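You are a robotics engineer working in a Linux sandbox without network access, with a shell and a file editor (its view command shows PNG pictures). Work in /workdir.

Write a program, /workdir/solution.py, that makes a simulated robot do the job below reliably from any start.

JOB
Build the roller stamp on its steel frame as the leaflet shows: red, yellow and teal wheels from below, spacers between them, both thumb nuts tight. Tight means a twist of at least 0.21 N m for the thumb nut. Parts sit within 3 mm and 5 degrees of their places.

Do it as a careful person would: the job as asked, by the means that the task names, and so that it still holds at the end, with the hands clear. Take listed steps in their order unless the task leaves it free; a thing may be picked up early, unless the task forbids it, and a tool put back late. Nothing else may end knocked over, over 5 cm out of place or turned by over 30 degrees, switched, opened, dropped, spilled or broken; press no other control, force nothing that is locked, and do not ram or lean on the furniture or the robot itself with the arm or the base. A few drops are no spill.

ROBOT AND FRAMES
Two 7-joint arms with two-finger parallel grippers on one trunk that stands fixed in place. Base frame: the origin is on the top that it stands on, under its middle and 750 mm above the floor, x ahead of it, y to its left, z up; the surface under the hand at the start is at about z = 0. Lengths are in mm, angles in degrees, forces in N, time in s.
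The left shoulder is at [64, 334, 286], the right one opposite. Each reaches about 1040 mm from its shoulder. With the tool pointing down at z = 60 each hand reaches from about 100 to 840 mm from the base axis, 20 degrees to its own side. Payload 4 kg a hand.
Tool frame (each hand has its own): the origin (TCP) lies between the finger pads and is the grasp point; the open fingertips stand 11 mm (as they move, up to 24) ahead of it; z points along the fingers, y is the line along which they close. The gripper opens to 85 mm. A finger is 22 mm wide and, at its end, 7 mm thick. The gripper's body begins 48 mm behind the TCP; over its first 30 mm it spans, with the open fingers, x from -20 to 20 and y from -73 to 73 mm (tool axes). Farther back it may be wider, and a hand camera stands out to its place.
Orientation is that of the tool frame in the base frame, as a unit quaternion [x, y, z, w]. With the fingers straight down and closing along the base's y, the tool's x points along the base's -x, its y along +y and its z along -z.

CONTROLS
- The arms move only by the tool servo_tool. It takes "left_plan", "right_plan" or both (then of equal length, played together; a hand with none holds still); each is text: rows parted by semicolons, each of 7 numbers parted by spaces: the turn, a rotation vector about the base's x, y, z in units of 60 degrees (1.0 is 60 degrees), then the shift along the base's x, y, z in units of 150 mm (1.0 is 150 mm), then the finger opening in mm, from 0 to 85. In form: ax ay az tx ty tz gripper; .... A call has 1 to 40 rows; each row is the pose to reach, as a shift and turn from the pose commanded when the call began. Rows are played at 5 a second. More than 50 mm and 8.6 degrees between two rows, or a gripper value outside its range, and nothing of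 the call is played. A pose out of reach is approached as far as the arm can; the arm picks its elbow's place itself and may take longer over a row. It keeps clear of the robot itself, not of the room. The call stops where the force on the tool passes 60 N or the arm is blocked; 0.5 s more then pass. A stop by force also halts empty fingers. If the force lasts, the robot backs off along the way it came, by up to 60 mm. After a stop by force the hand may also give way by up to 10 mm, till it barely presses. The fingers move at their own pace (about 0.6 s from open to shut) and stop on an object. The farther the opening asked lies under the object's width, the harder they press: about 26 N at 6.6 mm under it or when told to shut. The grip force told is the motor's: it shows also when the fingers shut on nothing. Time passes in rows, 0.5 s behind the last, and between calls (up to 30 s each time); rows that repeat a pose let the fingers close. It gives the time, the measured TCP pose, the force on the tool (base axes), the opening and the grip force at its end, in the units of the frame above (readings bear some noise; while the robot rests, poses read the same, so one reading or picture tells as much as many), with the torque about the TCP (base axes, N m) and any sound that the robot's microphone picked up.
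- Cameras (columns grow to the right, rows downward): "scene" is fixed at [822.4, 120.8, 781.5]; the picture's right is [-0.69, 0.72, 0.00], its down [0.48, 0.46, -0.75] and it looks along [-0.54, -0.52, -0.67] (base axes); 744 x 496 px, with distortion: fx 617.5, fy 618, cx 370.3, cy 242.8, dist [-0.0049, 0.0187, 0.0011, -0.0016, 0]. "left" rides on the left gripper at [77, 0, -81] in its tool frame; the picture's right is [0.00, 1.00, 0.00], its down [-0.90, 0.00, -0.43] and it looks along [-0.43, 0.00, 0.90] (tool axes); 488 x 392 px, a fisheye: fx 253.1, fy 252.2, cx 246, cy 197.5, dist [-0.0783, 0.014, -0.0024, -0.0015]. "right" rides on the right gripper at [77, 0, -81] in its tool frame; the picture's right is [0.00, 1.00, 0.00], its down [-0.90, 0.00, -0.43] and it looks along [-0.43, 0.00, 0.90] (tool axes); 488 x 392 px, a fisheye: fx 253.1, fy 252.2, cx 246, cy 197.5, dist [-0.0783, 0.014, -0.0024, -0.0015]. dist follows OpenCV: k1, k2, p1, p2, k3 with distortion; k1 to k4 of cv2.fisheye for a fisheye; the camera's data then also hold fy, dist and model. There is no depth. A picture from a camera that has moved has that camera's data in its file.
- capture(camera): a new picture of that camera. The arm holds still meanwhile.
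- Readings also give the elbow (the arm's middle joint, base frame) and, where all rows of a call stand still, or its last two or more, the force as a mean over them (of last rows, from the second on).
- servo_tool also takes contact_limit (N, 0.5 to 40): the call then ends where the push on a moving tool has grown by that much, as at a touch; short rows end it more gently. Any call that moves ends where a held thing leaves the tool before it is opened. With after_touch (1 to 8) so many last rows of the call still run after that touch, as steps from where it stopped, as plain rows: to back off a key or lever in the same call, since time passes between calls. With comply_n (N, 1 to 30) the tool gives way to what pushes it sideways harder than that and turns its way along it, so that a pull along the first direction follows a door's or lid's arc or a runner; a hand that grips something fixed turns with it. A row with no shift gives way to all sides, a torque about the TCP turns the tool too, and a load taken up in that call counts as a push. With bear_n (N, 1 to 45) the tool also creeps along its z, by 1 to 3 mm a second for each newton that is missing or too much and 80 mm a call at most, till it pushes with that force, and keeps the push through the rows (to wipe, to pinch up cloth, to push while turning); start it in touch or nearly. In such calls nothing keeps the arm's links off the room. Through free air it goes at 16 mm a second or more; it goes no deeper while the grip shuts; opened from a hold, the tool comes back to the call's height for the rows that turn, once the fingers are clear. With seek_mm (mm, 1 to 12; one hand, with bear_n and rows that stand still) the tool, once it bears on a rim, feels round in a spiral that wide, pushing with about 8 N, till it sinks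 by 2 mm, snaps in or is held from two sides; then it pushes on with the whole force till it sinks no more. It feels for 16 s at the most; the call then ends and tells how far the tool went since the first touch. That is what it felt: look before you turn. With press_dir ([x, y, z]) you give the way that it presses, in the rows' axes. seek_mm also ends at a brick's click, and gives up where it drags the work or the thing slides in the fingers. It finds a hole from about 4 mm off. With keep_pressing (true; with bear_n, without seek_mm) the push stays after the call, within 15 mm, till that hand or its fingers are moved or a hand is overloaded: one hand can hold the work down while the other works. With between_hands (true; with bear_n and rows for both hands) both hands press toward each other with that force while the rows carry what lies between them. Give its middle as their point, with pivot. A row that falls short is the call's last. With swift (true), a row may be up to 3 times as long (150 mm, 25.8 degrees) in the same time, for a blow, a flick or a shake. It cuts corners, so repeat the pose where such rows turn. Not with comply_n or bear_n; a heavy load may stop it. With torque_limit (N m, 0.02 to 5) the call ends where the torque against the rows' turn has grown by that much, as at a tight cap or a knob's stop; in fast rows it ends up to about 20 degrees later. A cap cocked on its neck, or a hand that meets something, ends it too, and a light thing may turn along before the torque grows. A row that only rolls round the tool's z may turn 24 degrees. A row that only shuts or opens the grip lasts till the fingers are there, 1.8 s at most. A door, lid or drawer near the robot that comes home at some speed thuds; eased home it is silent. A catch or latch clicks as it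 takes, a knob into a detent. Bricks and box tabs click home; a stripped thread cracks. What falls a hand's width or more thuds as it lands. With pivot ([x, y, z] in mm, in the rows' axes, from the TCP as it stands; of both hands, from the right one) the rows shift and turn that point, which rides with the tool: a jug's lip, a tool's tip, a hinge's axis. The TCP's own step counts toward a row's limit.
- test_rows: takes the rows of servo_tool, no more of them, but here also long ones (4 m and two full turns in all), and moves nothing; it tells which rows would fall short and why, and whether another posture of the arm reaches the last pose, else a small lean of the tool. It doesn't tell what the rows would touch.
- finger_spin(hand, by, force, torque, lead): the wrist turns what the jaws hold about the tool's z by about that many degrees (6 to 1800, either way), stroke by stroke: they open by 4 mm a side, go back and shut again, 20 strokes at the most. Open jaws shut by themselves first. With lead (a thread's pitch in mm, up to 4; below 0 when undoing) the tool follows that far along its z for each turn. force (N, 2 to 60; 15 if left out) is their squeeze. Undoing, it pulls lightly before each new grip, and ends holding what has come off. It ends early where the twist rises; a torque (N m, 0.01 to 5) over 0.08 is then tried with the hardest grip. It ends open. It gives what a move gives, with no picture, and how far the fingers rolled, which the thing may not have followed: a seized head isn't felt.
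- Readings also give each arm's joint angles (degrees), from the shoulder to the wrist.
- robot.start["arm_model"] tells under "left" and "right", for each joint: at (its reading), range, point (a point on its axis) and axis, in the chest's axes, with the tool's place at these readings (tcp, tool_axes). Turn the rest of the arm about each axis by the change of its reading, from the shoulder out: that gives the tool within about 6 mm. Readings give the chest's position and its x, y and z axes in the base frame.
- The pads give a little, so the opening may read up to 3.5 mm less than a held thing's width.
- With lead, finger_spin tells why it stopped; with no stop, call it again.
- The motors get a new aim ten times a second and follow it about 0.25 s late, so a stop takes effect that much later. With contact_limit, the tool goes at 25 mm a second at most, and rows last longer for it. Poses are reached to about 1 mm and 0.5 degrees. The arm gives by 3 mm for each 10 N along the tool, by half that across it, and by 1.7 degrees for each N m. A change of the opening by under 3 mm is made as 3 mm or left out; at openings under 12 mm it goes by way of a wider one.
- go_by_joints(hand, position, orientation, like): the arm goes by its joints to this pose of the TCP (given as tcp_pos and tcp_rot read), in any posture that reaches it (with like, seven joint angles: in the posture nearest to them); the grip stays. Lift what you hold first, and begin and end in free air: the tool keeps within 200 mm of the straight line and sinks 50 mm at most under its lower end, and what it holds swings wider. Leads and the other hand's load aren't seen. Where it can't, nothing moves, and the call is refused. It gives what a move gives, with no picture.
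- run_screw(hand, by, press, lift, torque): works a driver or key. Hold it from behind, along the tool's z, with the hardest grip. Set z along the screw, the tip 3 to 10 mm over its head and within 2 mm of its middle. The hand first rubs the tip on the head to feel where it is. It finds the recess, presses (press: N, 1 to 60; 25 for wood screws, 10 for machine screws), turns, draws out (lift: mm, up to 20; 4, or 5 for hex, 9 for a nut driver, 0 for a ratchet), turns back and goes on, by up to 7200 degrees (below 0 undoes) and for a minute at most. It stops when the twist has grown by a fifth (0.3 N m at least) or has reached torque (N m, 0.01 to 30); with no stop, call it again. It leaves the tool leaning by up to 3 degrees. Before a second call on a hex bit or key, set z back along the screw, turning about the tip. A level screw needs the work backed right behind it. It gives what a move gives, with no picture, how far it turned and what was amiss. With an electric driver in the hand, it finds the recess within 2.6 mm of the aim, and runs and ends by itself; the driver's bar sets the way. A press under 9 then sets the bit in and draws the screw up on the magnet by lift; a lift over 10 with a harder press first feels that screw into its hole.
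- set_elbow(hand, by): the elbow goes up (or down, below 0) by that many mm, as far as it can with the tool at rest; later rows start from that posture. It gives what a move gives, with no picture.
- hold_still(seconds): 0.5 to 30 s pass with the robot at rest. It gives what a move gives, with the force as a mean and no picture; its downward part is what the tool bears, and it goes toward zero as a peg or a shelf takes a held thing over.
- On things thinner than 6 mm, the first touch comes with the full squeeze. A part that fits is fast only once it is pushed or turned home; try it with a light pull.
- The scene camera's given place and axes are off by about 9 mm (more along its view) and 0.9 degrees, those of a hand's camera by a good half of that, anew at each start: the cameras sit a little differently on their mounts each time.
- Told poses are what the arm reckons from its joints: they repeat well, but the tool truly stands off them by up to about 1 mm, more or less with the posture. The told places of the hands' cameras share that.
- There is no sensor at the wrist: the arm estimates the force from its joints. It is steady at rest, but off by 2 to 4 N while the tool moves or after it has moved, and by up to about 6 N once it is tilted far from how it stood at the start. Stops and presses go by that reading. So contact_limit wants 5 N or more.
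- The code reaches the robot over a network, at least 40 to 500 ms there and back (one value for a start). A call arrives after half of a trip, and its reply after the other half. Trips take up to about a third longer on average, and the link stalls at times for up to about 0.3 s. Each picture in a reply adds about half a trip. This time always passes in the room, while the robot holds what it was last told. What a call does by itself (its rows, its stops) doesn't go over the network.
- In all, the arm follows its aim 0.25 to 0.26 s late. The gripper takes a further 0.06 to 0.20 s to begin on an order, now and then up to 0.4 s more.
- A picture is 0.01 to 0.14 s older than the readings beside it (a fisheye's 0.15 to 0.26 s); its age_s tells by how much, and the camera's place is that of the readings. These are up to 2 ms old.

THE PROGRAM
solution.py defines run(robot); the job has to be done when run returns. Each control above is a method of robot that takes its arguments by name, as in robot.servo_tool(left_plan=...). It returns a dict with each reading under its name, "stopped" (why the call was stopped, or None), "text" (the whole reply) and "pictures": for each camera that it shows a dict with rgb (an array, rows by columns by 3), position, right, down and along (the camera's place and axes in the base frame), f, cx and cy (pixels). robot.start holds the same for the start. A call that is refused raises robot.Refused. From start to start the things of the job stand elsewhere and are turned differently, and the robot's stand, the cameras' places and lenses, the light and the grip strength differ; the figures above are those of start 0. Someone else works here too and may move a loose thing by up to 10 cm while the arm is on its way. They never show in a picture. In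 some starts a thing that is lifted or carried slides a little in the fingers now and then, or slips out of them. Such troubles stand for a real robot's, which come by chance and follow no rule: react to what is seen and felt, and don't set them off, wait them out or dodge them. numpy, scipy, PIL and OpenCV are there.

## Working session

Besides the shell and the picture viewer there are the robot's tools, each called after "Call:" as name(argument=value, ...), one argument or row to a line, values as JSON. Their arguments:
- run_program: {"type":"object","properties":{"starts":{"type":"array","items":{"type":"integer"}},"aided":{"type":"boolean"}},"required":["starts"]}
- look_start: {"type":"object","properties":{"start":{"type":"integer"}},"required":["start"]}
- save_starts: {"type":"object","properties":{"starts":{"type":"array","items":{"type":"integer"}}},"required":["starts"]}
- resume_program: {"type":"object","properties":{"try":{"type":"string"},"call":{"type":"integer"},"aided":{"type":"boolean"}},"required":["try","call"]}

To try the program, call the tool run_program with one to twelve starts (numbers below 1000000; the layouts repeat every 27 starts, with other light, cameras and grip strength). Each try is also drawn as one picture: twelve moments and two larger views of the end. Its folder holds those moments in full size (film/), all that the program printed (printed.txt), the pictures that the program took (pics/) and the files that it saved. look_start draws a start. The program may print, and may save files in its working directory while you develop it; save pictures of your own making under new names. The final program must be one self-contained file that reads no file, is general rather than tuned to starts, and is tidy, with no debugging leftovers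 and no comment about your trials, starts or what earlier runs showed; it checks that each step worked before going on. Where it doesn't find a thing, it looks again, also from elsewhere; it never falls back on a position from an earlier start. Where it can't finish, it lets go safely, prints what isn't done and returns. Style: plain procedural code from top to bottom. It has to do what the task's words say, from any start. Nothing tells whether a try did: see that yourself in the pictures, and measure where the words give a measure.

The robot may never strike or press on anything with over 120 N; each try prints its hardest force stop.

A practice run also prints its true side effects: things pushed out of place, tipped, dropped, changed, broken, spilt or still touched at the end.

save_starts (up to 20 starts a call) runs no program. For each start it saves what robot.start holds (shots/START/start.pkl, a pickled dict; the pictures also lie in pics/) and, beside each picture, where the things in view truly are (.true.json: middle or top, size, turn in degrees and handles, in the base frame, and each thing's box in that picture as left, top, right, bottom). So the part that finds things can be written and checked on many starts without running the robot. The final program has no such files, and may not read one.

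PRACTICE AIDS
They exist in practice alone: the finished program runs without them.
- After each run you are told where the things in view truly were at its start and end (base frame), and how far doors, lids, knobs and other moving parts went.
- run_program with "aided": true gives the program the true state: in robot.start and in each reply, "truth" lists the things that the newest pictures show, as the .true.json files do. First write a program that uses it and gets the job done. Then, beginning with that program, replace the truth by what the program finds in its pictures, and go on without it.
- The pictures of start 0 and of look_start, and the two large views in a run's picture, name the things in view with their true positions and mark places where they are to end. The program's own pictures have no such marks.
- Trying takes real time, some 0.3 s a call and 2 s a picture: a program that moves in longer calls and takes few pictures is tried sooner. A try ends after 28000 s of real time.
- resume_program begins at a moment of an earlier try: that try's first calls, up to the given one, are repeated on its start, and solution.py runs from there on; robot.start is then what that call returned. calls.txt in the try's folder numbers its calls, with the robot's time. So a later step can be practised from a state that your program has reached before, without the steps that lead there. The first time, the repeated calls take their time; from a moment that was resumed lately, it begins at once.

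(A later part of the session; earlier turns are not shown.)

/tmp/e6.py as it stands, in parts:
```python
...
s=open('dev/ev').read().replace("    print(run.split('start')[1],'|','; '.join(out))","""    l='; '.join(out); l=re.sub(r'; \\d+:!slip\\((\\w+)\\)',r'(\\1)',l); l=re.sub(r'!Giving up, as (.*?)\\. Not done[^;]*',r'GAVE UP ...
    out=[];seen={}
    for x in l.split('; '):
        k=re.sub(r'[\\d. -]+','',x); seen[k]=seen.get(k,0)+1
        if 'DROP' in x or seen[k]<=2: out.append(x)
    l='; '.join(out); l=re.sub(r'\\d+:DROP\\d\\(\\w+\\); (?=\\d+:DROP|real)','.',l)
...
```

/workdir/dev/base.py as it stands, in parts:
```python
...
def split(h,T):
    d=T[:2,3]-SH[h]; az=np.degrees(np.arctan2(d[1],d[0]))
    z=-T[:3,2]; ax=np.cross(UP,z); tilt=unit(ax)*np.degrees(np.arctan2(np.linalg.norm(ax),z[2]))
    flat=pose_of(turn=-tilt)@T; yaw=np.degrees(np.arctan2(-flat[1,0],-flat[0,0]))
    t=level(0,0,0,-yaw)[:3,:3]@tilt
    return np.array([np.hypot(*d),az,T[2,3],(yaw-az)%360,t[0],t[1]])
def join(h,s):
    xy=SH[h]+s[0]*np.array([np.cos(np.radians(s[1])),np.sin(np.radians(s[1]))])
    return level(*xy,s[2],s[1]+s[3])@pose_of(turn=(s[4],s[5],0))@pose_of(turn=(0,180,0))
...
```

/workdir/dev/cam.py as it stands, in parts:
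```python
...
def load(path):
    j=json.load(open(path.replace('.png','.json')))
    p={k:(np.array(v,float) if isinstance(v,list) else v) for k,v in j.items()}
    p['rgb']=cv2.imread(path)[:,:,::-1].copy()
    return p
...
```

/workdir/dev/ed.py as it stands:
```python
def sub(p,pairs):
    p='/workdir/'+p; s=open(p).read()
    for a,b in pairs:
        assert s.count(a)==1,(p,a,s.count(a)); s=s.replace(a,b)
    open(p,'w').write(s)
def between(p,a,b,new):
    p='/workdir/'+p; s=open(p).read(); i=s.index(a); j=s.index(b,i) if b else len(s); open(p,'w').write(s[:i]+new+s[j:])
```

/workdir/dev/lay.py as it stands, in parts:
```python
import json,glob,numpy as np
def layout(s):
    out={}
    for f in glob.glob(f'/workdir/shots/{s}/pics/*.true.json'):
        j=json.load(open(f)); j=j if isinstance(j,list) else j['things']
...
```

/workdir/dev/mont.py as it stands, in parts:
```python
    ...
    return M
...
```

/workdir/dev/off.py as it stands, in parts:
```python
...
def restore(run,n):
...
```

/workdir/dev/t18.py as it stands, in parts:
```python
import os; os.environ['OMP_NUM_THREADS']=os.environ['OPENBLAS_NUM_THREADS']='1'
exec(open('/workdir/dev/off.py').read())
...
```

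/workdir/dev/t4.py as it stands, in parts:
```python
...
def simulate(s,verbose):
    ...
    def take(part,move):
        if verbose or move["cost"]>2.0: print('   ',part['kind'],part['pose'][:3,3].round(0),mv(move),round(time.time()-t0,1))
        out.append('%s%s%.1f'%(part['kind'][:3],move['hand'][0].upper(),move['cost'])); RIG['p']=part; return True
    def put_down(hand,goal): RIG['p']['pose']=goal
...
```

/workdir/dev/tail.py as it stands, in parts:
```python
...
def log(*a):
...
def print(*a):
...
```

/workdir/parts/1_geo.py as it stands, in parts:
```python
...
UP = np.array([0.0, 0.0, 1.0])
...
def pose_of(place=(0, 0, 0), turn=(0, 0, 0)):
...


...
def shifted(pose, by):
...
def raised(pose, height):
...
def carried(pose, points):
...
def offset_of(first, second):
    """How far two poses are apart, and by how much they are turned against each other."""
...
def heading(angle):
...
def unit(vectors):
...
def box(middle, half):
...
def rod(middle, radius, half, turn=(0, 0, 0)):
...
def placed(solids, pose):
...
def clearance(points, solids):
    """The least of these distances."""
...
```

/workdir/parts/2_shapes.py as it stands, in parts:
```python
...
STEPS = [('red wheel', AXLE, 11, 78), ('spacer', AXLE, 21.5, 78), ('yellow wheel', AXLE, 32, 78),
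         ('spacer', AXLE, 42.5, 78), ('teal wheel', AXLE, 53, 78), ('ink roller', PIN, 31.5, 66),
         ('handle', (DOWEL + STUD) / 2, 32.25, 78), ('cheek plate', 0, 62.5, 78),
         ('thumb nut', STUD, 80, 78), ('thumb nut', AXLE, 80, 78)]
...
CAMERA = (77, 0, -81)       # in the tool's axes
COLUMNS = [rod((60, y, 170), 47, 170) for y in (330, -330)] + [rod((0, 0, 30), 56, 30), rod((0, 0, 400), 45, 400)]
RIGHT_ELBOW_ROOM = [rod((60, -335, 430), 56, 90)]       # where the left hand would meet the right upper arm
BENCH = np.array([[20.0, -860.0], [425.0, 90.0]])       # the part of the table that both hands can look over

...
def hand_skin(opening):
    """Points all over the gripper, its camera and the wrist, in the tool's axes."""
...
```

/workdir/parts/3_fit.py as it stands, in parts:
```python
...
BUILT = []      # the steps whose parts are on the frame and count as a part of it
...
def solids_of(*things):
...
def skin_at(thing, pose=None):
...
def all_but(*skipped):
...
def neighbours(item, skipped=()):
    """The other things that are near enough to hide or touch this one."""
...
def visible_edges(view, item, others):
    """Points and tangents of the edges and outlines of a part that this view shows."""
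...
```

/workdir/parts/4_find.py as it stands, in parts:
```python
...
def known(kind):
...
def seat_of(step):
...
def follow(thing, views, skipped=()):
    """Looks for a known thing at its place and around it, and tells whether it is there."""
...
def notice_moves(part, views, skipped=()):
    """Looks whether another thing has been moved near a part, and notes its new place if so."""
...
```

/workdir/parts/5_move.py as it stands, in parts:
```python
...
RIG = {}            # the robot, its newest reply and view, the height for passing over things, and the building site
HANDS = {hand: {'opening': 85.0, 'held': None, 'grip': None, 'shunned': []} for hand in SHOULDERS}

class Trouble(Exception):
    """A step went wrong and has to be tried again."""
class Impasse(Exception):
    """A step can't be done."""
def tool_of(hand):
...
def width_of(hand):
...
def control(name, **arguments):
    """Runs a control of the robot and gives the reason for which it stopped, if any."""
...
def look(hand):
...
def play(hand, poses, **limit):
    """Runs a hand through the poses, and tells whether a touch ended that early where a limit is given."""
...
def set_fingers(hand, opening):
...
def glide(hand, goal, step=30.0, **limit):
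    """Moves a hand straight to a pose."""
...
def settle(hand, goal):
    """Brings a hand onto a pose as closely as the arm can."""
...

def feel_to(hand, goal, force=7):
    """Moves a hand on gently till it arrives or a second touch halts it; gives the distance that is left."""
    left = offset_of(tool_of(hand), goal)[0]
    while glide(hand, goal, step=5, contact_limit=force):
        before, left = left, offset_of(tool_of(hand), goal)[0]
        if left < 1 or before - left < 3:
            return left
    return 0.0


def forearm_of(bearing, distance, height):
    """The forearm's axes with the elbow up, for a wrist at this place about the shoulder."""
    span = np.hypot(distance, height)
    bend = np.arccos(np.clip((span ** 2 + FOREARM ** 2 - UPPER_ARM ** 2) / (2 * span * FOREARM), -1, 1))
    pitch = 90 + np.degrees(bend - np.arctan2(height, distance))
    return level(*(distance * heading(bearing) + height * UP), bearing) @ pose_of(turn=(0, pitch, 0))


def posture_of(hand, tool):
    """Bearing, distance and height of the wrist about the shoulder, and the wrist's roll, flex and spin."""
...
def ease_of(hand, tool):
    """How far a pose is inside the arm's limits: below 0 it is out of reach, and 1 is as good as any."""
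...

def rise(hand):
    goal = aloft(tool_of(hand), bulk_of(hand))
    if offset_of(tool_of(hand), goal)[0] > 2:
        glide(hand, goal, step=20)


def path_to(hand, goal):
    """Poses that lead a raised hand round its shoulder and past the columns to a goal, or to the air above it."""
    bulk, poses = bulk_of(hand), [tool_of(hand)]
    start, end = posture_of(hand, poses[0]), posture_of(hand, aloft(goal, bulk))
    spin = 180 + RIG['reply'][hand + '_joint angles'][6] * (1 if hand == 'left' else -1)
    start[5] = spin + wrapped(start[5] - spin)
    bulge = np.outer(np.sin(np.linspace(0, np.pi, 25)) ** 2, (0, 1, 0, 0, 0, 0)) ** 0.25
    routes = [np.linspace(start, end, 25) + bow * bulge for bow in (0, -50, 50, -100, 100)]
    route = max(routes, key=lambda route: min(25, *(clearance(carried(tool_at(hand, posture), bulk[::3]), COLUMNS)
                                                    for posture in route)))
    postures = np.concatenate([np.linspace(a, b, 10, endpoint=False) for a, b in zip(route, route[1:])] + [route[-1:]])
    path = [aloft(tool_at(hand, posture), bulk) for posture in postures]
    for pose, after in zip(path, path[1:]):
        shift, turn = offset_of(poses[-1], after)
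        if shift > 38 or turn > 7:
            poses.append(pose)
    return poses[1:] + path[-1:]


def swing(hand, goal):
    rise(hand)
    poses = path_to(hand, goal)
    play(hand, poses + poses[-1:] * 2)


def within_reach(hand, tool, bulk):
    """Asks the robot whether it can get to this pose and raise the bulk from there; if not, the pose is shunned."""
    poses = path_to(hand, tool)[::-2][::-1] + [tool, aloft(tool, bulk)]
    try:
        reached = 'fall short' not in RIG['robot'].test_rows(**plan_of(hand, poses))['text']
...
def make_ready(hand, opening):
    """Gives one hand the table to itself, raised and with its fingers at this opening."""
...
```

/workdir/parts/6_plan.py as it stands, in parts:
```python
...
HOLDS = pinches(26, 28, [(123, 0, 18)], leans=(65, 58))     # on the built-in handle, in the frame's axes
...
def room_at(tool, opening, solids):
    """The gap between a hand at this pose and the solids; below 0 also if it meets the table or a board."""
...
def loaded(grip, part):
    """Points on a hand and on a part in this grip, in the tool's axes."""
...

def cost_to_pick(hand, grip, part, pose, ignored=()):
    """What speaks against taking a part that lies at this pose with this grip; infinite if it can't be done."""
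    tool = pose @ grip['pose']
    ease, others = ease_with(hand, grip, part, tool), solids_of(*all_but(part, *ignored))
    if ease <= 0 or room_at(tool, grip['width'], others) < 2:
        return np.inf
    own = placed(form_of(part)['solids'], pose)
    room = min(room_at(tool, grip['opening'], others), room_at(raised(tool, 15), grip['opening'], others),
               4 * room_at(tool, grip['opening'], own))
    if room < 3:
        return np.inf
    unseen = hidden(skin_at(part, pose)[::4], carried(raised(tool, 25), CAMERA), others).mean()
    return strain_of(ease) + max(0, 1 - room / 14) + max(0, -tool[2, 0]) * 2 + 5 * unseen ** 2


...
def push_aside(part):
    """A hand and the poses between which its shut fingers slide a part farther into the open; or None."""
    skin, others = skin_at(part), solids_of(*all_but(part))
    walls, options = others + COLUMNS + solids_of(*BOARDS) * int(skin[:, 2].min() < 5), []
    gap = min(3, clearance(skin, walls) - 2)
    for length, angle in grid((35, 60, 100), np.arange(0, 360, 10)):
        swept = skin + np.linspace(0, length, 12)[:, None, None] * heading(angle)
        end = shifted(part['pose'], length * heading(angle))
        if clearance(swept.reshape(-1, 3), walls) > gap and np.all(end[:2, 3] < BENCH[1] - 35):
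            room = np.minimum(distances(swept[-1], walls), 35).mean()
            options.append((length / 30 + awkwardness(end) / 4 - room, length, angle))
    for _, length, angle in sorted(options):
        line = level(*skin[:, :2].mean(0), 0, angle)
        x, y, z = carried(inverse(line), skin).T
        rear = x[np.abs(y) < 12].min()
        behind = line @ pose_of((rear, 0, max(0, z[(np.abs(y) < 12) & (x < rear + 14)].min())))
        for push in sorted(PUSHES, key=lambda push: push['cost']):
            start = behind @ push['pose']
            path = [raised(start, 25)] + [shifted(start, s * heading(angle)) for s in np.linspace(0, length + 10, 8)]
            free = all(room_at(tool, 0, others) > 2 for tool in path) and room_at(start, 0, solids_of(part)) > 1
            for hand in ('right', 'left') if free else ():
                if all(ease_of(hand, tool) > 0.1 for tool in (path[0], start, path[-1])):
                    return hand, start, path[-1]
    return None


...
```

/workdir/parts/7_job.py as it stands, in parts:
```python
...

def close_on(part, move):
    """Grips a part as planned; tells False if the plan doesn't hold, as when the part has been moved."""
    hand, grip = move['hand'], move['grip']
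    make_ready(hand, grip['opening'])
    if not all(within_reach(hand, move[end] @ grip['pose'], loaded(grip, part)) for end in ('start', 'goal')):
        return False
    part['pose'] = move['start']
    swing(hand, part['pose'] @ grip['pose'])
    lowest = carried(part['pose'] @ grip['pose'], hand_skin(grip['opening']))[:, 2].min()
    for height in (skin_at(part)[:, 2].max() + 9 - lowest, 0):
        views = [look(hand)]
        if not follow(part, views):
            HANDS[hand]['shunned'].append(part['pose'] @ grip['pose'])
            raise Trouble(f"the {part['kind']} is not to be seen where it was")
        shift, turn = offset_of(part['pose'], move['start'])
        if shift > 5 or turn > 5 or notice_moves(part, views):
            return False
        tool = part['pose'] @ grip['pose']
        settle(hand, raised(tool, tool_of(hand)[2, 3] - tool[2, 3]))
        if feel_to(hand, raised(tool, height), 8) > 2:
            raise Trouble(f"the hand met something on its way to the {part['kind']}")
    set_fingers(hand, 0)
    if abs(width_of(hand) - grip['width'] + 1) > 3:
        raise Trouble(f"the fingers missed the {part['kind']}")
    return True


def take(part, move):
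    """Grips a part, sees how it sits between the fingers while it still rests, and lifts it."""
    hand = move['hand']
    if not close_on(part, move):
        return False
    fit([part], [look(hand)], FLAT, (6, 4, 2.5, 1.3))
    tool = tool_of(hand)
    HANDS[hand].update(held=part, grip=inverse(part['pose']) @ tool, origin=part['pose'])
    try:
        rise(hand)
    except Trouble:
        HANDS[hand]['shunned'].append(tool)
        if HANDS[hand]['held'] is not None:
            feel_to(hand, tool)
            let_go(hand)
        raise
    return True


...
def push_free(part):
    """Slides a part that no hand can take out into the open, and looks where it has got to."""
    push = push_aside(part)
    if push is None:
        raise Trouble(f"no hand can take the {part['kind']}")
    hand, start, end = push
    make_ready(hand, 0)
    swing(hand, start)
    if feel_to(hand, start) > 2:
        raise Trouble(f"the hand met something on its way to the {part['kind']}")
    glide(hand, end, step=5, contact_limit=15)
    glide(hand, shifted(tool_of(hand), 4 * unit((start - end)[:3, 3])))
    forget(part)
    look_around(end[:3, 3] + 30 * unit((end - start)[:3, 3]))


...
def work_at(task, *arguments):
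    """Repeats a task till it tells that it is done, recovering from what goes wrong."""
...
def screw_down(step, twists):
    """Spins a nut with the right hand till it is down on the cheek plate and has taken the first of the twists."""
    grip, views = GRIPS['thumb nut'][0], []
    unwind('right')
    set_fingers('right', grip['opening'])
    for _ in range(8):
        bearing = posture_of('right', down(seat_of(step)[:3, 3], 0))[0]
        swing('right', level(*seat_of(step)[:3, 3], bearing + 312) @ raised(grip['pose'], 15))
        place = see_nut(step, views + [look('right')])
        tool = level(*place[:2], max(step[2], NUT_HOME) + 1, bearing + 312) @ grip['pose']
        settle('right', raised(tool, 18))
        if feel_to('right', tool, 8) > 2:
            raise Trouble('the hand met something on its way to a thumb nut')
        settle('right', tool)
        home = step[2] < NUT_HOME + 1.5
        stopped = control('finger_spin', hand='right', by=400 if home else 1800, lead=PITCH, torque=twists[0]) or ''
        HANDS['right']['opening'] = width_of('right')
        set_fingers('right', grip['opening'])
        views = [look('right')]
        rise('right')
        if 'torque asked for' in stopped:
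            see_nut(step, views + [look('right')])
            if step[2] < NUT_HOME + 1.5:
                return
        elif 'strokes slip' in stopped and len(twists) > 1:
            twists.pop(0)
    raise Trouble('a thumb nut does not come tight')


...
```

```bash
cd /workdir; grep -h "leant\|blocked" runs/024_start16/log.txt runs/029_start60/log.txt | cut -c1-330 | head -6; grep -n "set_elbow" -r dev/*.py dev/old 2>/dev/null | head -5; cat > dev/t21.py <<'EOF'
exec(open('/workdir/dev/off.py').read())
import re
rows=[]
for run in sorted(sum([glob.glob('runs/%s*'%g) for g in sys.argv[1:]],[])):
    for p in glob.glob(run+'/state_*.pkl'):
        try: r=pickle.load(open(p,'rb'))['reply']
        except Exception: continue
        for h in ('left','right'):
            rows.append((run[5:],int(p.split('_')[-1][:-4]),h,*r[h+'_elbow'],*r[h+'_joint angles'],*r[h+'_tcp_pos']))
pickle.dump(rows,open('/tmp/elb.pkl','wb'))
for h in ('left','right'):
    R=[r for r in rows if r[2]==h]; A=np.array([r[3:] for r in R])
    print(h,len(A),'z pct',np.percentile(A[:,2],[0,.1,1,5,50]),'x pct',np.percentile(A[:,0],[0,.1,1,5,50]),'|q3|',np.percentile(abs(A[:,5]),[50,90,99,100]))
    worst={}
    for r in R:
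        if r[5]<450 and (r[0] not in worst or r[5]<worst[r[0]][5]): worst[r[0]]=r
    for r in sorted(worst.values(),key=lambda r:r[5])[:14]: print('  ',r[0],r[1],np.round(r[3:6]),np.round(r[6:13]),np.round(r[13:]))
EOF
python3 dev/t21.py 027 029 030 031 032
```

```text
  41    92    . servo_tool right {} [275.2, -751.9, 156.9] F [-0.2, -1.3, 0.2] w 64.0 Q [-120, 92, -101, 79, 43, 85, 69]  the right upper arm leant on something, up to 5 N
  45   101    . servo_tool right {'contact_limit': 6} [262.2, -767.2, 62.8] F [0.2, -0.2, 1.4] w 64.0 Q [-122, 101, -97, 78, 49, 82, 78]  the right upper arm leant on something, up to 39 N | hardest press of base, trunk or arm so far: 39 N
  46   106    . servo_tool right {} [261.7, -766.8, 62.0] F [-0.9, -0.6, 2.0] w 76.0 Q [-122, 101, -97, 78, 49, 82, 78]  the right upper arm leant on something, up to 36 N | hardest press of base, trunk or arm so far: 39 N
  48   107    . servo_tool right {} [260.6, -766.4, 110.3] F [0.6, -1.5, -2.1] w 76.0 Q [-122, 98, -100, 78, 46, 84, 74]  the right upper arm leant on something, up to 29 N | hardest press of base, trunk or arm so far: 39 N
  50   109    . servo_tool right {} [260.6, -766.2, 113.7] F [0.0, -2.0, -0.6] w 76.0 Q [-122, 97, -100, 78, 46, 84, 74]  the right upper arm leant on something, up to 4 N | hardest press of base, trunk or arm so far: 39 N
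  76   162    . servo_tool right {'contact_limit': 14} [307.9, -765.3, 58.4] F [1.0, -0.3, 6.5] w 64.0 Q [-119, 96, -87, 79, 41, 71, 81]  the right upper arm leant on something, up to 6 N
left 8965 z pct [293.   313.   360.28 460.12 700.  ] x pct [-24.     2.    51.64 119.   131.2 ] |q3| [23.9 44.9 59.4 79.9]
   032_start103 434 [393.  73. 293.] [ 39.  90. -75.  23.  16.  68.  86.] [ 375. -412.  117.]
   030_start75 692 [438. 144. 295.] [ 28.  90. -77.  54.  28.  92. 103.] [ 234. -160.   66.]
   032_start99 503 [397.  80. 311.] [ 38.  87. -59.  30.  -1.  67.  92.] [ 339. -387.   91.]
   031_start81 532 [480. 332. 313.] [  1.  87. -61. 106.  35.  -8.  57.] [ 348. -210.   38.]
   031_start90 463 [480. 319. 315.] [  3.  87. -60. 107.  26. -12.  65.] [ 341. -219.   37.]
   032_start94 584 [359.  36. 315.] [ 46.  87. -53.  21.  -8.  71.  90.] [ 309. -430.  118.]
   029_start56 529 [437. 146. 323.] [ 27.  86. -58.  54.  13.  86. 115.] [ 256. -151.   29.]
   032_start100 568 [343.  23. 340.] [ 48.  83. -15.  21. -46.  74.  97.] [ 339. -424.  118.]
   032_start89 531 [359.  40. 344.] [ 45.  82. -13.  22. -44.  94. 105.] [ 315. -324.  118.]
   027_start50 512 [471. 273. 358.] [  9.  81. -52. 115.  26. -31.  56.] [ 328. -216.   38.]
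   029_start62 871 [457. 211. 361.] [ 18.  80. -46.  59.   0.  81. 122.] [ 334. -107.   31.]
   027_start52 524 [470. 274. 362.] [  9.  80. -50. 118.  24. -35.  56.] [ 326. -205.   38.]
   030_start72 787 [464. 240. 365.] [ 14.  80. -62.  50.   6.  71.  94.] [ 443. -202.  117.]
   027_start48 484 [468. 270. 368.] [ 10.  80. -50. 118.  24. -35.  55.] [ 323. -206.   38.]
right 8965 z pct [249.   335.69 503.1  612.1  678.9 ] x pct [-197.   -145.01    5.     61.92  146.9 ] |q3| [17.1  48.46 72.   94.6 ]
   029_start60 78 [-153. -691.  249.] [-119.   96.  -87.   79.   41.   71.   82.] [ 308. -766.   57.]
   030_start67 637 [-153. -693.  287.] [-119.   91.  -85.   96.   29.   90.   80.] [ 230. -557.  124.]
   032_start97 51 [-158. -690.  304.] [-120.   88.  -75.   78.   27.   69.   92.] [ 284. -766.   56.]
   029_start54 458 [ -85. -724.  322.] [-109.   86.  -56.   58.    9.   88.  118.] [ 258. -772.   35.]
   030_start77 532 [-108. -714.  323.] [-112.   86.  -68.   64.   21.   85.  108.] [ 258. -772.   54.]
   030_start73 467 [ -95. -719.  330.] [-111.   85.  -59.   66.   10.   81.  115.] [ 282. -748.   45.]
   030_start70 449 [ -97. -716.  346.] [-111.   83.  -61.   64.   15.   84.  113.] [ 259. -771.   56.]
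   030_start69 446 [-116. -707.  352.] [-114.   82.  -63.   70.   16.   81.  110.] [ 258. -747.   65.]
   029_start63 157 [ 447. -482.  352.] [ -20.   80.   36.   48.    7.   92. -126.] [ 379. -757.   22.]
   029_start61 524 [ -79. -716.  378.] [-109.   78.  -50.   64.    4.   82.  120.] [ 259. -771.   56.]
   029_start62 431 [ 447. -461.  386.] [ -18.   76.   38.   64.    8.   80. -129.] [ 333. -755.   26.]
   030_start72 486 [ 416. -531.  386.] [ -28.   76.   28.   57.   13.   95. -136.] [ 286. -737.   43.]
   032_start102 541 [-148. -676.  404.] [-120.   74.  -36.   78.  -11.   74.  133.] [ 177. -747.   31.]
   029_start56 448 [ 445. -445.  411.] [ -16.   72.   32.   72.   14.   81. -134.] [ 310. -708.   42.]
```

```bash
cd /workdir; python3 - <<'EOF'
import json,glob,collections,numpy as np
D=collections.defaultdict(list)
for f in glob.glob('shots/*/pics/*scene*.true.json')+glob.glob('shots/*/*scene*.true.json'):
    j=json.load(open(f)); L=j if isinstance(j,list) else j.get('things',j)
    for t in L: D[t['name']].append(t)
for k,v in D.items():
    if 'centre' in v[0]:
        c=np.array([t['centre'] for t in v])
        if c[:,0].min()<60 or 'leaf' in k: print(k,len(v),c.min(0),c.max(0),v[0].get('size'),[round(min(t.get('yaw',0) for t in v)),round(max(t.get('yaw',0) for t in v))], {a:b for a,b in v[0].items() if a not in('centre','size','name')})
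print(list(D))
EOF
```

```text
leaflet 23 [-179. -695.  133.] [ -63. -580.  133.] [420.0, 193.0, 265.0] [75, 108] {'yaw': 80.0, 'tilt': 0, 'foot_top_z': [0.0, 265.0], 'box': [285, -13, 485, 200]}
['roller frame', 'red pattern wheel', 'yellow pattern wheel', 'teal pattern wheel', 'spacer', 'ink roller', 'roller handle', 'cheek plate', 'thumb nut', 'wheel board', 'blue pattern wheel', 'leaflet', 'handle board']
```

View /workdir/runs/032_start97/film/03_132s.png

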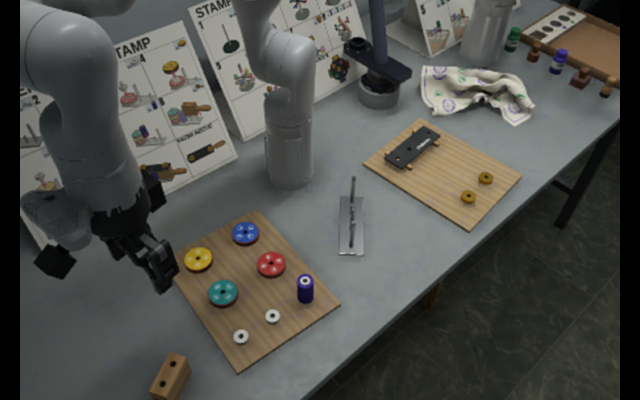

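```bash
cd /workdir; dev/lg 032_start96 335 440 200 | grep -v firm | head -44; python3 dev/crop.py 300 4 032_start96:388:339,-345,60:110 032_start96:433:339,-345,60:110 032_start96:467:339,-345,60:110 032_start96:481:339,-345,60:110 032_start93:446:357,-324,10:70 032_start93:448:357,-324,10:70 032_start95:323:295,-351,10:70 032_start95:325:295,-351,10:70 2>&1 | tail -3; cat dev/crop.py | head -20
```

```text
 335 598 follow True 1 cheek plate [177.2 -94.5 20. ] yaw 92.4 q 0.90 m 0.81 n 182 ERR [0.2 0.5 0. ] dyaw 0.4
 340 607 follow True 1 cheek plate [177.4 -94.7 20. ] yaw 92.4 q 0.87 m 0.80 n 163 ERR [0.4 0.3 0. ] dyaw 0.4
 344 614 took True 48.1 [-0.4 0.2 0.7]
 346 617 grip True [0.1 -0.1 -0. ] [-0. 0. -0.] ERR [1.1 0. 0.2] dyaw -0.3
 348 620 grip True [-0. -0.1 -0. ] [0. 0. -0.] ERR [1.3 0.1 -0.3] dyaw -0.3
 348 620 follow True 2 frame [329.9 -343.5 0. ] yaw 89.6 q 0.80 m 0.67 n 463 ERR [0.9 -0.5 0. ] dyaw 0.6
 354 630 worked 1 0.0
 354 630 thread True [330. -343.3 62.5] seat [329.9 -343.5 62.5]
 358 633 follow True 2 cheek plate [330.1 -343.4 62.7] yaw 89.8 tilt 1.0 q 0.96 m 0.82 n 264 ERR [1.1 0.6 0.7] dyaw -0.2 tilt 1/1
 358 633 ==== WORK add_part (('thumb nut', 58.0, 80, 78),)
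 358 633 TAKE thumb nut right cost 0.00 grip 0.00 w 29 pick [35. 349. 57. -0. 21. 290.] place [9. 274. 122. -0. 27. 265.] at [330. -286. 80.]
 360 637 . go_by_joints right {'position': [250.0, -730.0, 260.0], 'orientation': [0.766044443118978, -0.6427876096865394, -4.690669376351366e-17, -3.9359389436709925e-17], 'like': [np.float64(-64.592
 365 649 follow True 1 thumb nut [346.1 -127.3 15. ] yaw 105.0 q 0.79 m 0.77 n 70 ERR [-0.9 1.7 0. ]
 370 657 follow True 1 thumb nut [345.6 -127. 15. ] yaw 105.0 q 0.69 m 0.67 n 72 ERR [-1.4 2. 0. ]
 377 668 took True 29.3 [0.4 0.7 -0.2]
 379 670 grip True [-0.2 0.2 -0. ] [0. -0. 0.] ERR [-0.6 0.9 0. ] tilt 0/1
 380 672 DROP thumb nut 3 [282. -313. 103.]
 382 675 PRINT Trying again: a part slipped out of the fingers
 383 677 AROUND [283. -312. 121.]
 392 698 missing []
 392 698 TAKE thumb nut left cost 4.72 grip 2.10 w 29 pick [-79. 663. 36. 22. 63. 271.] place [-63. 468. 60. 0. 36. 192.] at [270. -88. 15.]
 399 722 follow True 1 thumb nut [293.6 -315.4 9.7] yaw -0.7 tilt 19.6 q 0.60 m 0.59 n 67 LEANS ERR [-2.4 -0.4 0.7] tilt 20/21
 404 730 follow True 1 thumb nut [294.2 -314.9 9.7] yaw -0.7 tilt 19.6 q 0.65 m 0.63 n 71 LEANS ERR [-1.8 0.1 0.7] tilt 20/21
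 408 736 took True 27.6 [-0.6 0.4 0.4]
 408 736 PUT left [270. -88. 15.] 105
 410 741 grip True [-0.3 0.6 -0. ] [0. -0. 0.] ERR [-0.6 -1. 0.8] tilt 0/2
 416 752 follow True 2 thumb nut [269.6 -87.1 15. ] yaw 105.0 q 0.83 m 0.77 n 144 ERR [-1.4 -0.1 0. ]
 416 752 TAKE thumb nut right cost 0.00 grip 0.00 w 29 pick [49. 321. 57. 0. 18. 184.] place [10. 273. 122. 0. 27. 250.] at [330. -284. 80.]
 422 765 follow True 1 thumb nut [270.6 -86.4 15. ] yaw -135.0 q 0.80 m 0.78 n 70 ERR [-0.4 0.6 -0. ]
 427 773 follow True 1 thumb nut [270.7 -86.7 15. ] yaw -135.0 q 0.67 m 0.65 n 72 ERR [-0.3 0.3 0. ]
 431 779 took True 29.6 [-0.4 0.1 0.7]
 433 784 grip True [-0.3 0.3 -0. ] [0. -0. 0.] ERR [-0.1 1.3 0.2] tilt 0/1
 435 786 grip True [-0.2 0.3 -0. ] [0. -0. -0.] ERR [-0.5 0.8 0.3]
 435 786 follow True 2 frame [331.4 -342.5 0. ] yaw 86.2 q 0.44 m 0.36 n 736 ERR [2.4 0.5 0. ] dyaw -2.8
 440 794 . right {'cl': 5} [336.3, -285.3, 107.8] F [1.8, -0.6, -1.0] w 27.6 touch 3
exec(open('/workdir/dev/off.py').read())
# dev/crop.py size cols RUN:n:kind|x,y,z[:radius] ... raw crops around a thing
size,cols=int(sys.argv[1]),int(sys.argv[2]); ims=[]
for a in sys.argv[3:]:
    p=a.split(':'); run='runs/'+p[0]; n=int(p[1]); s=restore(run,n); v=viewat(run,n)
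    if ',' in p[2]: c=np.array(p[2].split(','),float)
    else:
        ts=[t for t in s['reply'].get('truth',[]) if p[2] in t['name']]; tool=tool_of(v['hand'])
        c=np.array(min(ts,key=lambda t:np.linalg.norm(np.array(t['centre'])-tool[:3,3]))['centre'])
    r=float(p[3]) if len(p)>3 else 25
    px=pixels_of(v,c[None])[0]; R=r*253/np.linalg.norm(c-camera_of(v)[:3,3])
    f=size/(2*R); M=np.array([[f,0,size/2-f*px[0]],[0,f,size/2-f*px[1]]])
    ims.append(cv2.warpAffine(v['rgb'][:,:,::-1].copy(),M,(size,size),flags=cv2.INTER_CUBIC))
sheet(ims,cols,size)
```

View /workdir/dev/m1.png

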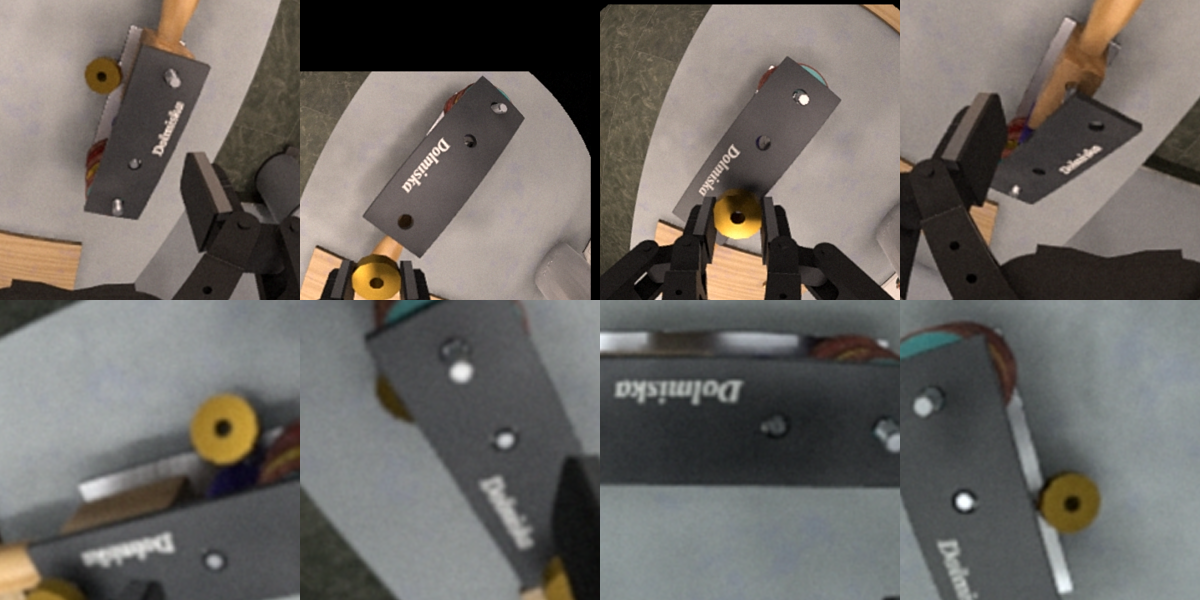

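```bash
cd /workdir; dev/lg 032_start93 437 490 190 | grep -v firm | head -22; echo; dev/lg 032_start95 314 375 190 | grep -v firm | head -24; echo;  dev/lg 032_start100 327 408 170 | grep -v firm | head -30
```

```text
 437 757 . right {} [350.0, -419.4, 121.5] F [-2.6, 0.5, 1.9] w 34.5 heard: thud
 437 760 DROP thumb nut 1 [350. -420. 103.]
 439 763 PRINT Trying again: a part slipped out of the fingers
 440 764 AROUND [350. -419. 121.]
 448 780 missing []
 448 780 PUSH thumb nut ('right', array([377., -393., 27.]), array([369., -349., 27.]))
 453 806 AROUND [364. -319. 27.]
 461 823 missing []
 461 823 TAKE thumb nut right cost 4.61 grip 2.77 w 29 pick [4. 464. 10. -3. 60. 187.] place [44. 369. 57. 9. 33. 201.] at [270. -88. 15.]
 466 841 follow True 1 thumb nut [356.7 -323.5 8.4] yaw 178.8 tilt 20.6 q 0.59 m 0.57 n 70 LEANS ERR [-0.3 -0.5 -1.6] tilt 21/27
 470 845 . right {'cl': 8} [369.0, -321.4, 78.7] F [-1.0, 1.8, 0.2] w 47.1 touch 11
 471 848 . right {'cl': 8} [368.8, -321.5, 78.8] F [0.2, 1.9, 1.7] w 47.1 touch 2
 471 849 PRINT Trying again: the hand met something on its way to the thumb nut
 472 851 AROUND [369. -322. 79.]
 480 868 missing []
 480 868 TAKE thumb nut right cost 3.52 grip 2.10 w 29 pick [4. 446. 19. -3. 55. 187.] place [49. 320. 60. 0. 19. 214.] at [270. -88. 15.]
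 485 886 follow True 1 thumb nut [357. -323.5 10. ] yaw 178.2 tilt 27.0 q 0.77 m 0.76 n 64 LEANS ERR [-0. 0.5 -0. ] tilt 27/26
 487 888 . right {'cl': 8} [367.4, -322.0, 79.2] F [0.1, 2.3, 1.4] w 47.1 touch 11
 488 891 . right {'cl': 8} [367.3, -322.0, 79.3] F [0.2, 2.3, -0.4] w 47.1 touch 3
 488 892 PRINT Trying again: the hand met something on its way to the thumb nut
 489 894 AROUND [367. -322. 79.]

 314 616 DROP thumb nut 3 [301. -332. 102.]
 316 619 PRINT Trying again: a part slipped out of the fingers
 317 620 AROUND [300. -333. 121.]
 325 636 missing []
 325 636 PUSH thumb nut ('left', array([285., -290., 28.]), array([266., -398., 28.]))
 329 659 . left {'cl': 7} [284.6, -290.3, 81.2] F [1.4, 1.4, 0.8] w 0.0 touch 11
 330 662 . left {'cl': 7} [284.3, -290.4, 81.3] F [1.5, 1.1, 0.9] w 0.0 touch 3
 330 664 PRINT Trying again: the hand met something on its way to the thumb nut
 332 667 AROUND [284. -290. 81.]
 342 694 missing []
 342 694 TAKE thumb nut left cost 6.44 grip 2.10 w 29 pick [-80. 671. 32. 23. 64. 270.] place [-65. 489. 60. 0. 39. 190.] at [270. -112. 15.]
 345 710 UNREACHABLE left [286. -325. 29.] [-80. 671. 32. 23. 64. 270.]
 345 710 took False 46.7 
 345 710 TAKE thumb nut left cost 7.99 grip 2.10 w 29 pick [-80. 671. 32. 23. 64. 90.] place [-65. 489. 60. 0. 39. 190.] at [270. -112. 15.]
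 351 726 follow True 1 thumb nut [294.1 -325. 8.8] yaw -180.0 tilt 20.9 q 0.72 m 0.80 n 36 LEANS ERR [0.1 0. -0.2] tilt 21/20
 355 731 . left {'cl': 8} [286.0, -326.0, 79.7] F [-0.5, 1.3, 1.7] w 46.7 touch 12
 356 734 . left {'cl': 8} [286.0, -326.6, 79.6] F [0.0, 1.9, 1.3] w 46.7 touch 4
 356 736 PRINT Trying again: the hand met something on its way to the thumb nut
 357 738 AROUND [286. -327. 80.]
 368 766 missing []
 368 766 PUSH thumb nut ('left', array([286., -290., 27.]), array([266., -399., 27.]))
 372 789 . left {'cl': 7} [285.1, -291.2, 81.5] F [0.5, 0.4, 1.5] w 0.0 touch 11
 373 792 . left {'cl': 7} [285.2, -291.1, 81.5] F [0.9, 0.3, 0.6] w 0.0 touch 3
 373 793 PRINT Trying again: the hand met something on its way to the thumb nut

 327 584 DROP thumb nut 3 [299. -338. 103.]
 329 588 PRINT Trying again: a part slipped out of the fingers
 330 589 AROUND [300. -338. 121.]
 338 606 missing []
 338 606 TAKE thumb nut left cost 2.73 grip 0.80 w 29 pick [-79. 607. 32. 25. 46. 100.] place [-62. 576. 105. -14. 39. 217.] at [327. -290. 80.]
 344 622 follow True 1 thumb nut [286.8 -293.8 7. ] yaw 165.0 q 0.75 m 0.75 n 44 ERR [-0.2 -0.8 0. ]
 349 630 follow False 1 thumb nut [286.8 -293.8 7. ] yaw 165.0 q 0.75 m 0.75 n 44 ERR [-0.2 -0.8 0. ]
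 349 630 PRINT Trying again: the thumb nut is not to be seen where it was
 350 632 AROUND [283. -293. 46.]
 360 658 missing []
 360 658 TAKE thumb nut left cost 3.71 grip 0.80 w 29 pick [-79. 634. 32. 24. 56. 87.] place [-62. 576. 105. -14. 39. 217.] at [327. -290. 80.]
 366 674 follow True 1 thumb nut [287.1 -293.6 7. ] yaw -180.0 q 0.73 m 0.73 n 43 ERR [0.1 -0.6 -0. ]
 371 682 follow False 1 thumb nut [287.1 -293.6 7. ] yaw -180.0 q 0.73 m 0.73 n 43 ERR [0.1 -0.6 -0. ]
 371 682 PRINT Trying again: the thumb nut is not to be seen where it was
 372 685 AROUND [283. -294. 47.]
 382 711 missing []
 382 711 TAKE thumb nut left cost 3.77 grip 1.33 w 29 pick [-79. 607. 32. 25. 46. 280.] place [-59. 616. 105. -22. 55. 73.] at [327. -290. 80.]
 389 729 follow True 1 thumb nut [286.1 -293.6 7. ] yaw -15.0 q 0.77 m 0.75 n 73 ERR [-0.9 -0.6 -0. ]
 394 737 follow True 1 thumb nut [286.4 -293.6 7. ] yaw -15.0 q 0.73 m 0.80 n 73 ERR [-0.6 -0.6 -0. ]
 401 747 took True 29.9 [0.4 -0.6 0.3]
 404 757 grip True [-0.3 0.5 0. ] [0. 0. -0.] ERR [-0.6 0.2 -0.4] tilt 0/1
 406 759 grip True [-0.3 0.2 -0. ] [0. -0. -0.] ERR [0. 0.3 -1. ] tilt 0/1
 406 759 follow False 2 frame [326.9 -347.9 -0. ] yaw 90.0 q 0.61 m 0.51 n 1501 ERR [-0.1 0.1 -0. ] dyaw -0.0
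 406 759 PRINT Trying again: the thumb nut or the frame is not to be seen
 406 759 PUT left [246. -112. 15.] 105
 408 770 grip True [0.4 0.3 -0. ] [0. -0. -0.] ERR [-0.7 -0.1 0.1] tilt 0/1
```

```bash
cd /workdir; cat > /tmp/e3.py <<'EOF'
exec(open('/workdir/dev/ed.py').read())
import re
for f in ('2_shapes','5_move','6_plan'):
    p='/workdir/parts/%s.py'%f; s=open(p).read().replace('COLUMNS','FIXTURES'); open(p,'w').write(s)
sub('parts/2_shapes.py', [
("""FIXTURES = [rod((60, y, 170), 47, 170) for y in (330, -330)] + [rod((0, 0, 30), 56, 30), rod((0, 0, 400), 45, 400)]
""", """COLUMNS = [rod((60, y, 170), 47, 170) for y in (330, -330)] + [rod((0, 0, 30), 56, 30), rod((0, 0, 400), 45, 400)]
FIXTURES = COLUMNS + placed([box((0, 0, 0), (50, 260, 150))], pose_of((-85, -640, 109), (0, -29, 0)))   # the leaflet
""")])
sub('parts/5_move.py', [
("""'grip': None, 'shunned': []}""", """'grip': None, 'way out': [], 'shunned': []}"""),
("""def rise(hand):
    goal""", """def rise(hand):
    while HANDS[hand]['way out']:
        glide(hand, HANDS[hand]['way out'].pop(), step=5)
    goal"""),
("past the columns to a goal", "past the fixtures to a goal"),
("""def swing(hand, goal):
    rise(hand)
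    poses = path_to(hand, goal)
    play(hand, poses + poses[-1:] * 2)
""", """def swing(hand, goal):
    \"\"\"Takes a hand over everything to a goal, and keeps the right elbow from sinking toward the leaflet.\"\"\"
    rise(hand)
    poses = path_to(hand, goal)
    outward = hand == 'right' and posture_of(hand, poses[-1])[0] < -65
    for leg in filter(None, (poses[:-8], poses[-8:]) if outward else (poses,)):
        play(hand, leg + leg[-1:] * 2)
        if outward and RIG['reply']['right_elbow'][2] < 540 and abs(RIG['reply']['right_joint angles'][2]) > 25:
            control('set_elbow', hand=hand, by=200)
"""),
])
sub('parts/6_plan.py', [
("""def cost_to_pick(""", """def way_in(grip, part, pose):
    \"\"\"The shift from which a hand gets at a nut under the stamp's overhangs and out again with it; or None.\"\"\"
    tool, across = pose @ grip['pose'], unit(np.cross(UP, (pose @ grip['pose'])[:3, 1]))
    if part['kind'] != 'thumb nut' or not BUILT:
        return 0 * UP
    points = np.concatenate([carried(tool, hand_skin(grip['opening'])), skin_at(part, pose)])
    swept = (points[points[:, 2] < 60] + np.arange(10, 60, 12)[:, None, None] * UP).reshape(-1, 3)
    shifts = [0 * UP] + [length * across + 4 * UP for length in (10, -10, 18, -18, 26, -26)]
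    return next((shift for shift in shifts if clearance(swept + shift, solids_of(*known('frame'))) > 3), None)


def cost_to_pick("""),
("""    if room < 3:
        return np.inf
""", """    if room < 3 or way_in(grip, part, pose) is None:
        return np.inf
"""),
("""            path = [raised(start, 25)] + [shifted(start, s * heading(angle)) for s in np.linspace(0, length + 10, 8)]
            free = all(room_at(tool, 0, others) > 2 for tool in path) and room_at(start, 0, solids_of(part)) > 1
            for hand in ('right', 'left') if free else ():
                if all(ease_of(hand, tool) > 0.1 for tool in (path[0], start, path[-1])):
""", """            path = [shifted(start, s * heading(angle)) for s in np.linspace(0, length + 10, 8)]
            free = all(room_at(raised(tool, up), 0, others) > 2 for up in (0, 25, 50) for tool in path)
            for hand in ('right', 'left') if free and room_at(start, 0, solids_of(part)) > 1 else ():
                if all(ease_of(hand, tool) > 0.1 for tool in (raised(start, 25), start, path[-1])):
"""),
])
between('parts/7_job.py','def close_on(','def take(', '''def close_on(part, move):
    """Grips a part as planned; tells False if the plan doesn't hold, as when the part has been moved."""
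    hand, grip = move['hand'], move['grip']
    make_ready(hand, grip['opening'])
    if not all(within_reach(hand, move[end] @ grip['pose'], loaded(grip, part)) for end in ('start', 'goal')):
        return False
    part['pose'] = move['start']
    swing(hand, part['pose'] @ grip['pose'])
    lowest = carried(part['pose'] @ grip['pose'], hand_skin(grip['opening']))[:, 2].min()
    for height in (skin_at(part)[:, 2].max() + 9 - lowest, 0):
        views = [look(hand)]
        screened = height == 0 and len(visible_edges(views[0], part, solids_of(*neighbours(part)))[0]) < 35
        if not follow(part, views) and not screened:
            HANDS[hand]['shunned'].append(part['pose'] @ grip['pose'])
            raise Trouble(f"the {part['kind']} is not to be seen where it was")
        (shift, turn), aside = offset_of(part['pose'], move['start']), way_in(grip, part, part['pose'])
        if shift > 5 or turn > 5 or aside is None or notice_moves(part, views):
            return False
        entry = shifted(part['pose'] @ grip['pose'], aside)
        settle(hand, raised(entry, tool_of(hand)[2, 3] - entry[2, 3]))
        reach_to(hand, raised(entry, height))
    if aside.any():
        HANDS[hand]['way out'].append(entry)
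        reach_to(hand, shifted(entry, -aside))
    set_fingers(hand, 0)
    if abs(width_of(hand) - grip['width'] + 1) > 3:
        raise Trouble(f"the fingers missed the {part['kind']}")
    return True


''')
sub('parts/5_move.py', [("""def forearm_of(""", """def reach_to(hand, goal):
    \"\"\"Moves a hand gently to a pose to which the way should be free.\"\"\"
    if feel_to(hand, goal, 8) > 2:
        HANDS[hand]['shunned'].append(goal)
        raise Trouble(f'the {hand} hand met something on its way')


def forearm_of("""), ("def feel_to(hand, goal, force=7):", "def feel_to(hand, goal, force):")])
sub('parts/7_job.py', [
("""    if feel_to(hand, start) > 2:
        raise Trouble(f"the hand met something on its way to the {part['kind']}")
""", """    reach_to(hand, start)
"""),
("            feel_to(hand, tool)\n", "            feel_to(hand, tool, 7)\n"),
("""        if feel_to('right', tool, 8) > 2:
            raise Trouble('the hand met something on its way to a thumb nut')
""", """        reach_to('right', tool)
"""),
])
EOF
python3 /tmp/e3.py; dev/mk; python3 dev/t17.py "032_start93:461:thumb nut" "032_start95:325:thumb nut" "032_start96:392:thumb nut" "032_start100:338:thumb nut" 031_start89:402:handle 032_start97:22:handle 2>&1 | cut -c1-250
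```

```text
032_start93:461:thumb nut [ 356.63 -323.47    9.28] z [0.45 0.1  0.88] False q 0.87 [-0.37 -0.47 -0.72  0.    0.78] picks 2 [(4.4, 'r', 29), (5.2, 'r', 29)] 0.9s
    move right 4.8 [270. -88.  15.] [0. 0. 1.] 5.6s
    push ('right', array([ 371.07, -359.34,   32.2 ]), array([ 390.17, -251.01,   32.2 ]), array([-0.63,  0.11, -0.77])) 10.6s
032_start95:325:thumb nut [ 293.75 -324.51    8.99] z [-0.33  0.01  0.95] False q 0.83 [-0.25  0.49 -0.01  0.   -0.99] picks 1 [(4.7, 'l', 29)] 0.7s
    move left 4.7 [ 270. -112.   15.] [0. 0. 1.] 6.7s
    push ('left', array([ 279.61, -291.82,   27.5 ]), array([ 279.61, -336.82,   27.5 ]), array([ 0.34, -0.  , -0.94])) 23.5s
032_start96:392:thumb nut [ 296.64 -314.6    10.02] z [-0.38 -0.02  0.93] False q 0.85 [0.64 0.4  1.02 0.   1.06] picks 0 [] 0.6s
    push ('left', array([ 282.48, -281.95,   28.2 ]), array([ 282.48, -326.95,   28.2 ]), array([ 0.34, -0.  , -0.94])) 17.9s
032_start100:338:thumb nut [ 286.74 -293.23    7.  ] z [-0. -0.  1.] True q 0.85 [-0.26 -0.23 -0.    0.    0.  ] picks 6 [(2.7, 'l', 29), (3.1, 'l', 29), (3.9, 'l', 29), (4.7, 'l', 29)] 1.3s
    move left 2.9 [246. -88.  15.] [0. 0. 1.] 6.4s
    push ('left', array([ 284.68, -257.94,   27.5 ]), array([ 269.29, -300.22,   27.5 ]), array([ 0.32, -0.12, -0.94])) 15.5s
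031_start89:402:handle [ 270.06 -544.01   22.  ] z [-0.87  0.49 -0.  ] True q 0.40 [-0.22 -1.91  0.    0.37 -0.  ] picks 18 [(0.0, 'r', 54), (0.0, 'r', 54), (0.4, 'r', 54), (0.4, 'r', 54)] 0.1s
    move right 4.6 [ 318.   -760.     27.25] [0. 0. 1.] 1.7s
    push ('right', array([ 256.21, -484.72,   33.16]), array([ 256.21, -529.72,   33.16]), array([-0., -0., -1.])) 2.1s
032_start97:22:handle [ 278.82 -224.63   14.  ] z [-0.03  1.    0.  ] True q 0.95 [-0.2  -0.48 -0.   -0.31 -0.  ] picks 29 [(0.0, 'l', 54), (0.0, 'l', 54), (0.4, 'l', 54), (0.4, 'l', 54)] 0.1s
    move left 4.6 [270. -40.  22.] [-1.  0.  0.] 3.8s
    push ('left', array([ 233.69, -197.18,   33.  ]), array([ 299.46, -221.12,   33.  ]), array([-0.32,  0.12, -0.94])) 4.2s
```

```bash
cd /workdir; cat > dev/t22.py <<'EOF'
import os; os.environ['OMP_NUM_THREADS']=os.environ['OPENBLAS_NUM_THREADS']='1'
exec(open('/workdir/dev/off.py').read())
# dev/t22.py RUNGLOB...: dry run of the whole plan from the state after the survey, one run a layout
from multiprocessing import Pool
cv2.setNumThreads(1)
runs={}
for g in sys.argv[1:]:
    for r in sorted(glob.glob('runs/'+g)): runs.setdefault(int(r.split('start')[1])%27,r)
def one(run):
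    global take,put_down,mount,push_free,recover
    n=int([l for l in open(run+'/log.txt') if 'WORK prepare_site' in l][0].split()[0]); RIG.pop('site',None); restore(run,n)
    for h in HANDS: HANDS[h].update({'way out':[],'shunned':[]})
    out=[]; t=time.time()
    def take(p,m):
        HANDS[m['hand']]['held']=p; out.append('%s%s%.1f'%(p['kind'].split()[0][:2],m['hand'][0].upper(),m['cost'])); return True
    def put_down(h,g): HANDS[h]['held'].update(pose=g,flat=True); HANDS[h]['held']=None; out[-1]+='*'
    def mount(p,m,s): p.update(pose=seat_of(s),flat=True); HANDS[m['hand']]['held']=None
    def push_free(p): out.append('PUSH'); raise Impasse('push')
    def recover(): raise Impasse('trouble')
    try:
        work_at(prepare_site)
        for s in STEPS: work_at(add_part,s)
        f=known('frame')[0]; out.append('hold%d'%len([g for g in HOLDS if room_at(f['pose']@g['pose'],g['opening'],solids_of(*all_but(f)))>3]))
    except Impasse as e: out.append('FAIL %s'%e)
    return '%2d %s %s %.0fs'%(int(run.split('start')[1])%27,run[5:],' '.join(o for o in out if '*' in o or not o[-3:].replace('.','').isdigit() or float(o[-3:])>1.5),time.time()-t)
with Pool(2) as p:
    for l in p.map(one,[runs[k] for k in sorted(runs)],1): print(l[:200])
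EOF
time python3 dev/t22.py '032*' '031*' '030*' '029*' '027*'
```

```text
 0 031_start81 frL3.0* haL0.5* hold2 6s
 1 031_start82 frL0.9* hold2 4s
 2 031_start83 frL0.6* haL5.1* hold2 5s
 3 031_start84 frL0.7* chR1.6 hold2 4s
 4 031_start85 frR4.2* hold2 3s
 5 031_start86 haL0.1* frL1.7* hold2 6s
 6 031_start87 haL0.0* frL1.6* hold2 5s
 7 031_start88 haR0.0* frL3.8* hold2 5s
 8 032_start89 frL1.5* haL5.2* haL4.8* hold2 16s
 9 031_start90 frL3.5* hold2 4s
10 031_start91 frL1.1* hold2 3s
11 031_start92 haL0.5* frL1.6* hold2 6s
12 032_start93 frL1.8* haL4.8* haL5.1* hold2 11s
13 032_start94 frL1.7* haL3.6* hold2 6s
14 032_start95 frL1.0* hold2 4s
15 032_start96 haL4.6* frL2.1* haL4.8* hold2 14s
16 032_start97 haR4.8* frL0.8* hold2 7s
17 032_start98 frR4.3* haR2.1 chL1.7 hold2 4s
18 032_start99 haL0.0* frL0.8* hold2 7s
19 032_start100 frL0.7* hold2 4s
20 032_start101 frL1.4* hold2 4s
21 032_start102 haR4.7* frL1.4* haL4.6* chR2.2 hold2 12s
22 032_start103 frL1.5* hold2 4s
23 030_start77 frL0.8* hold2 4s
24 027_start51 frL0.7* hold2 4s
25 027_start52 haR0.0* frL2.2* hold2 7s
26 027_start53 frR4.0* chR1.8 hold2 4s
real	1m22.473s
user	2m33.346s
sys	0m0.129s
```

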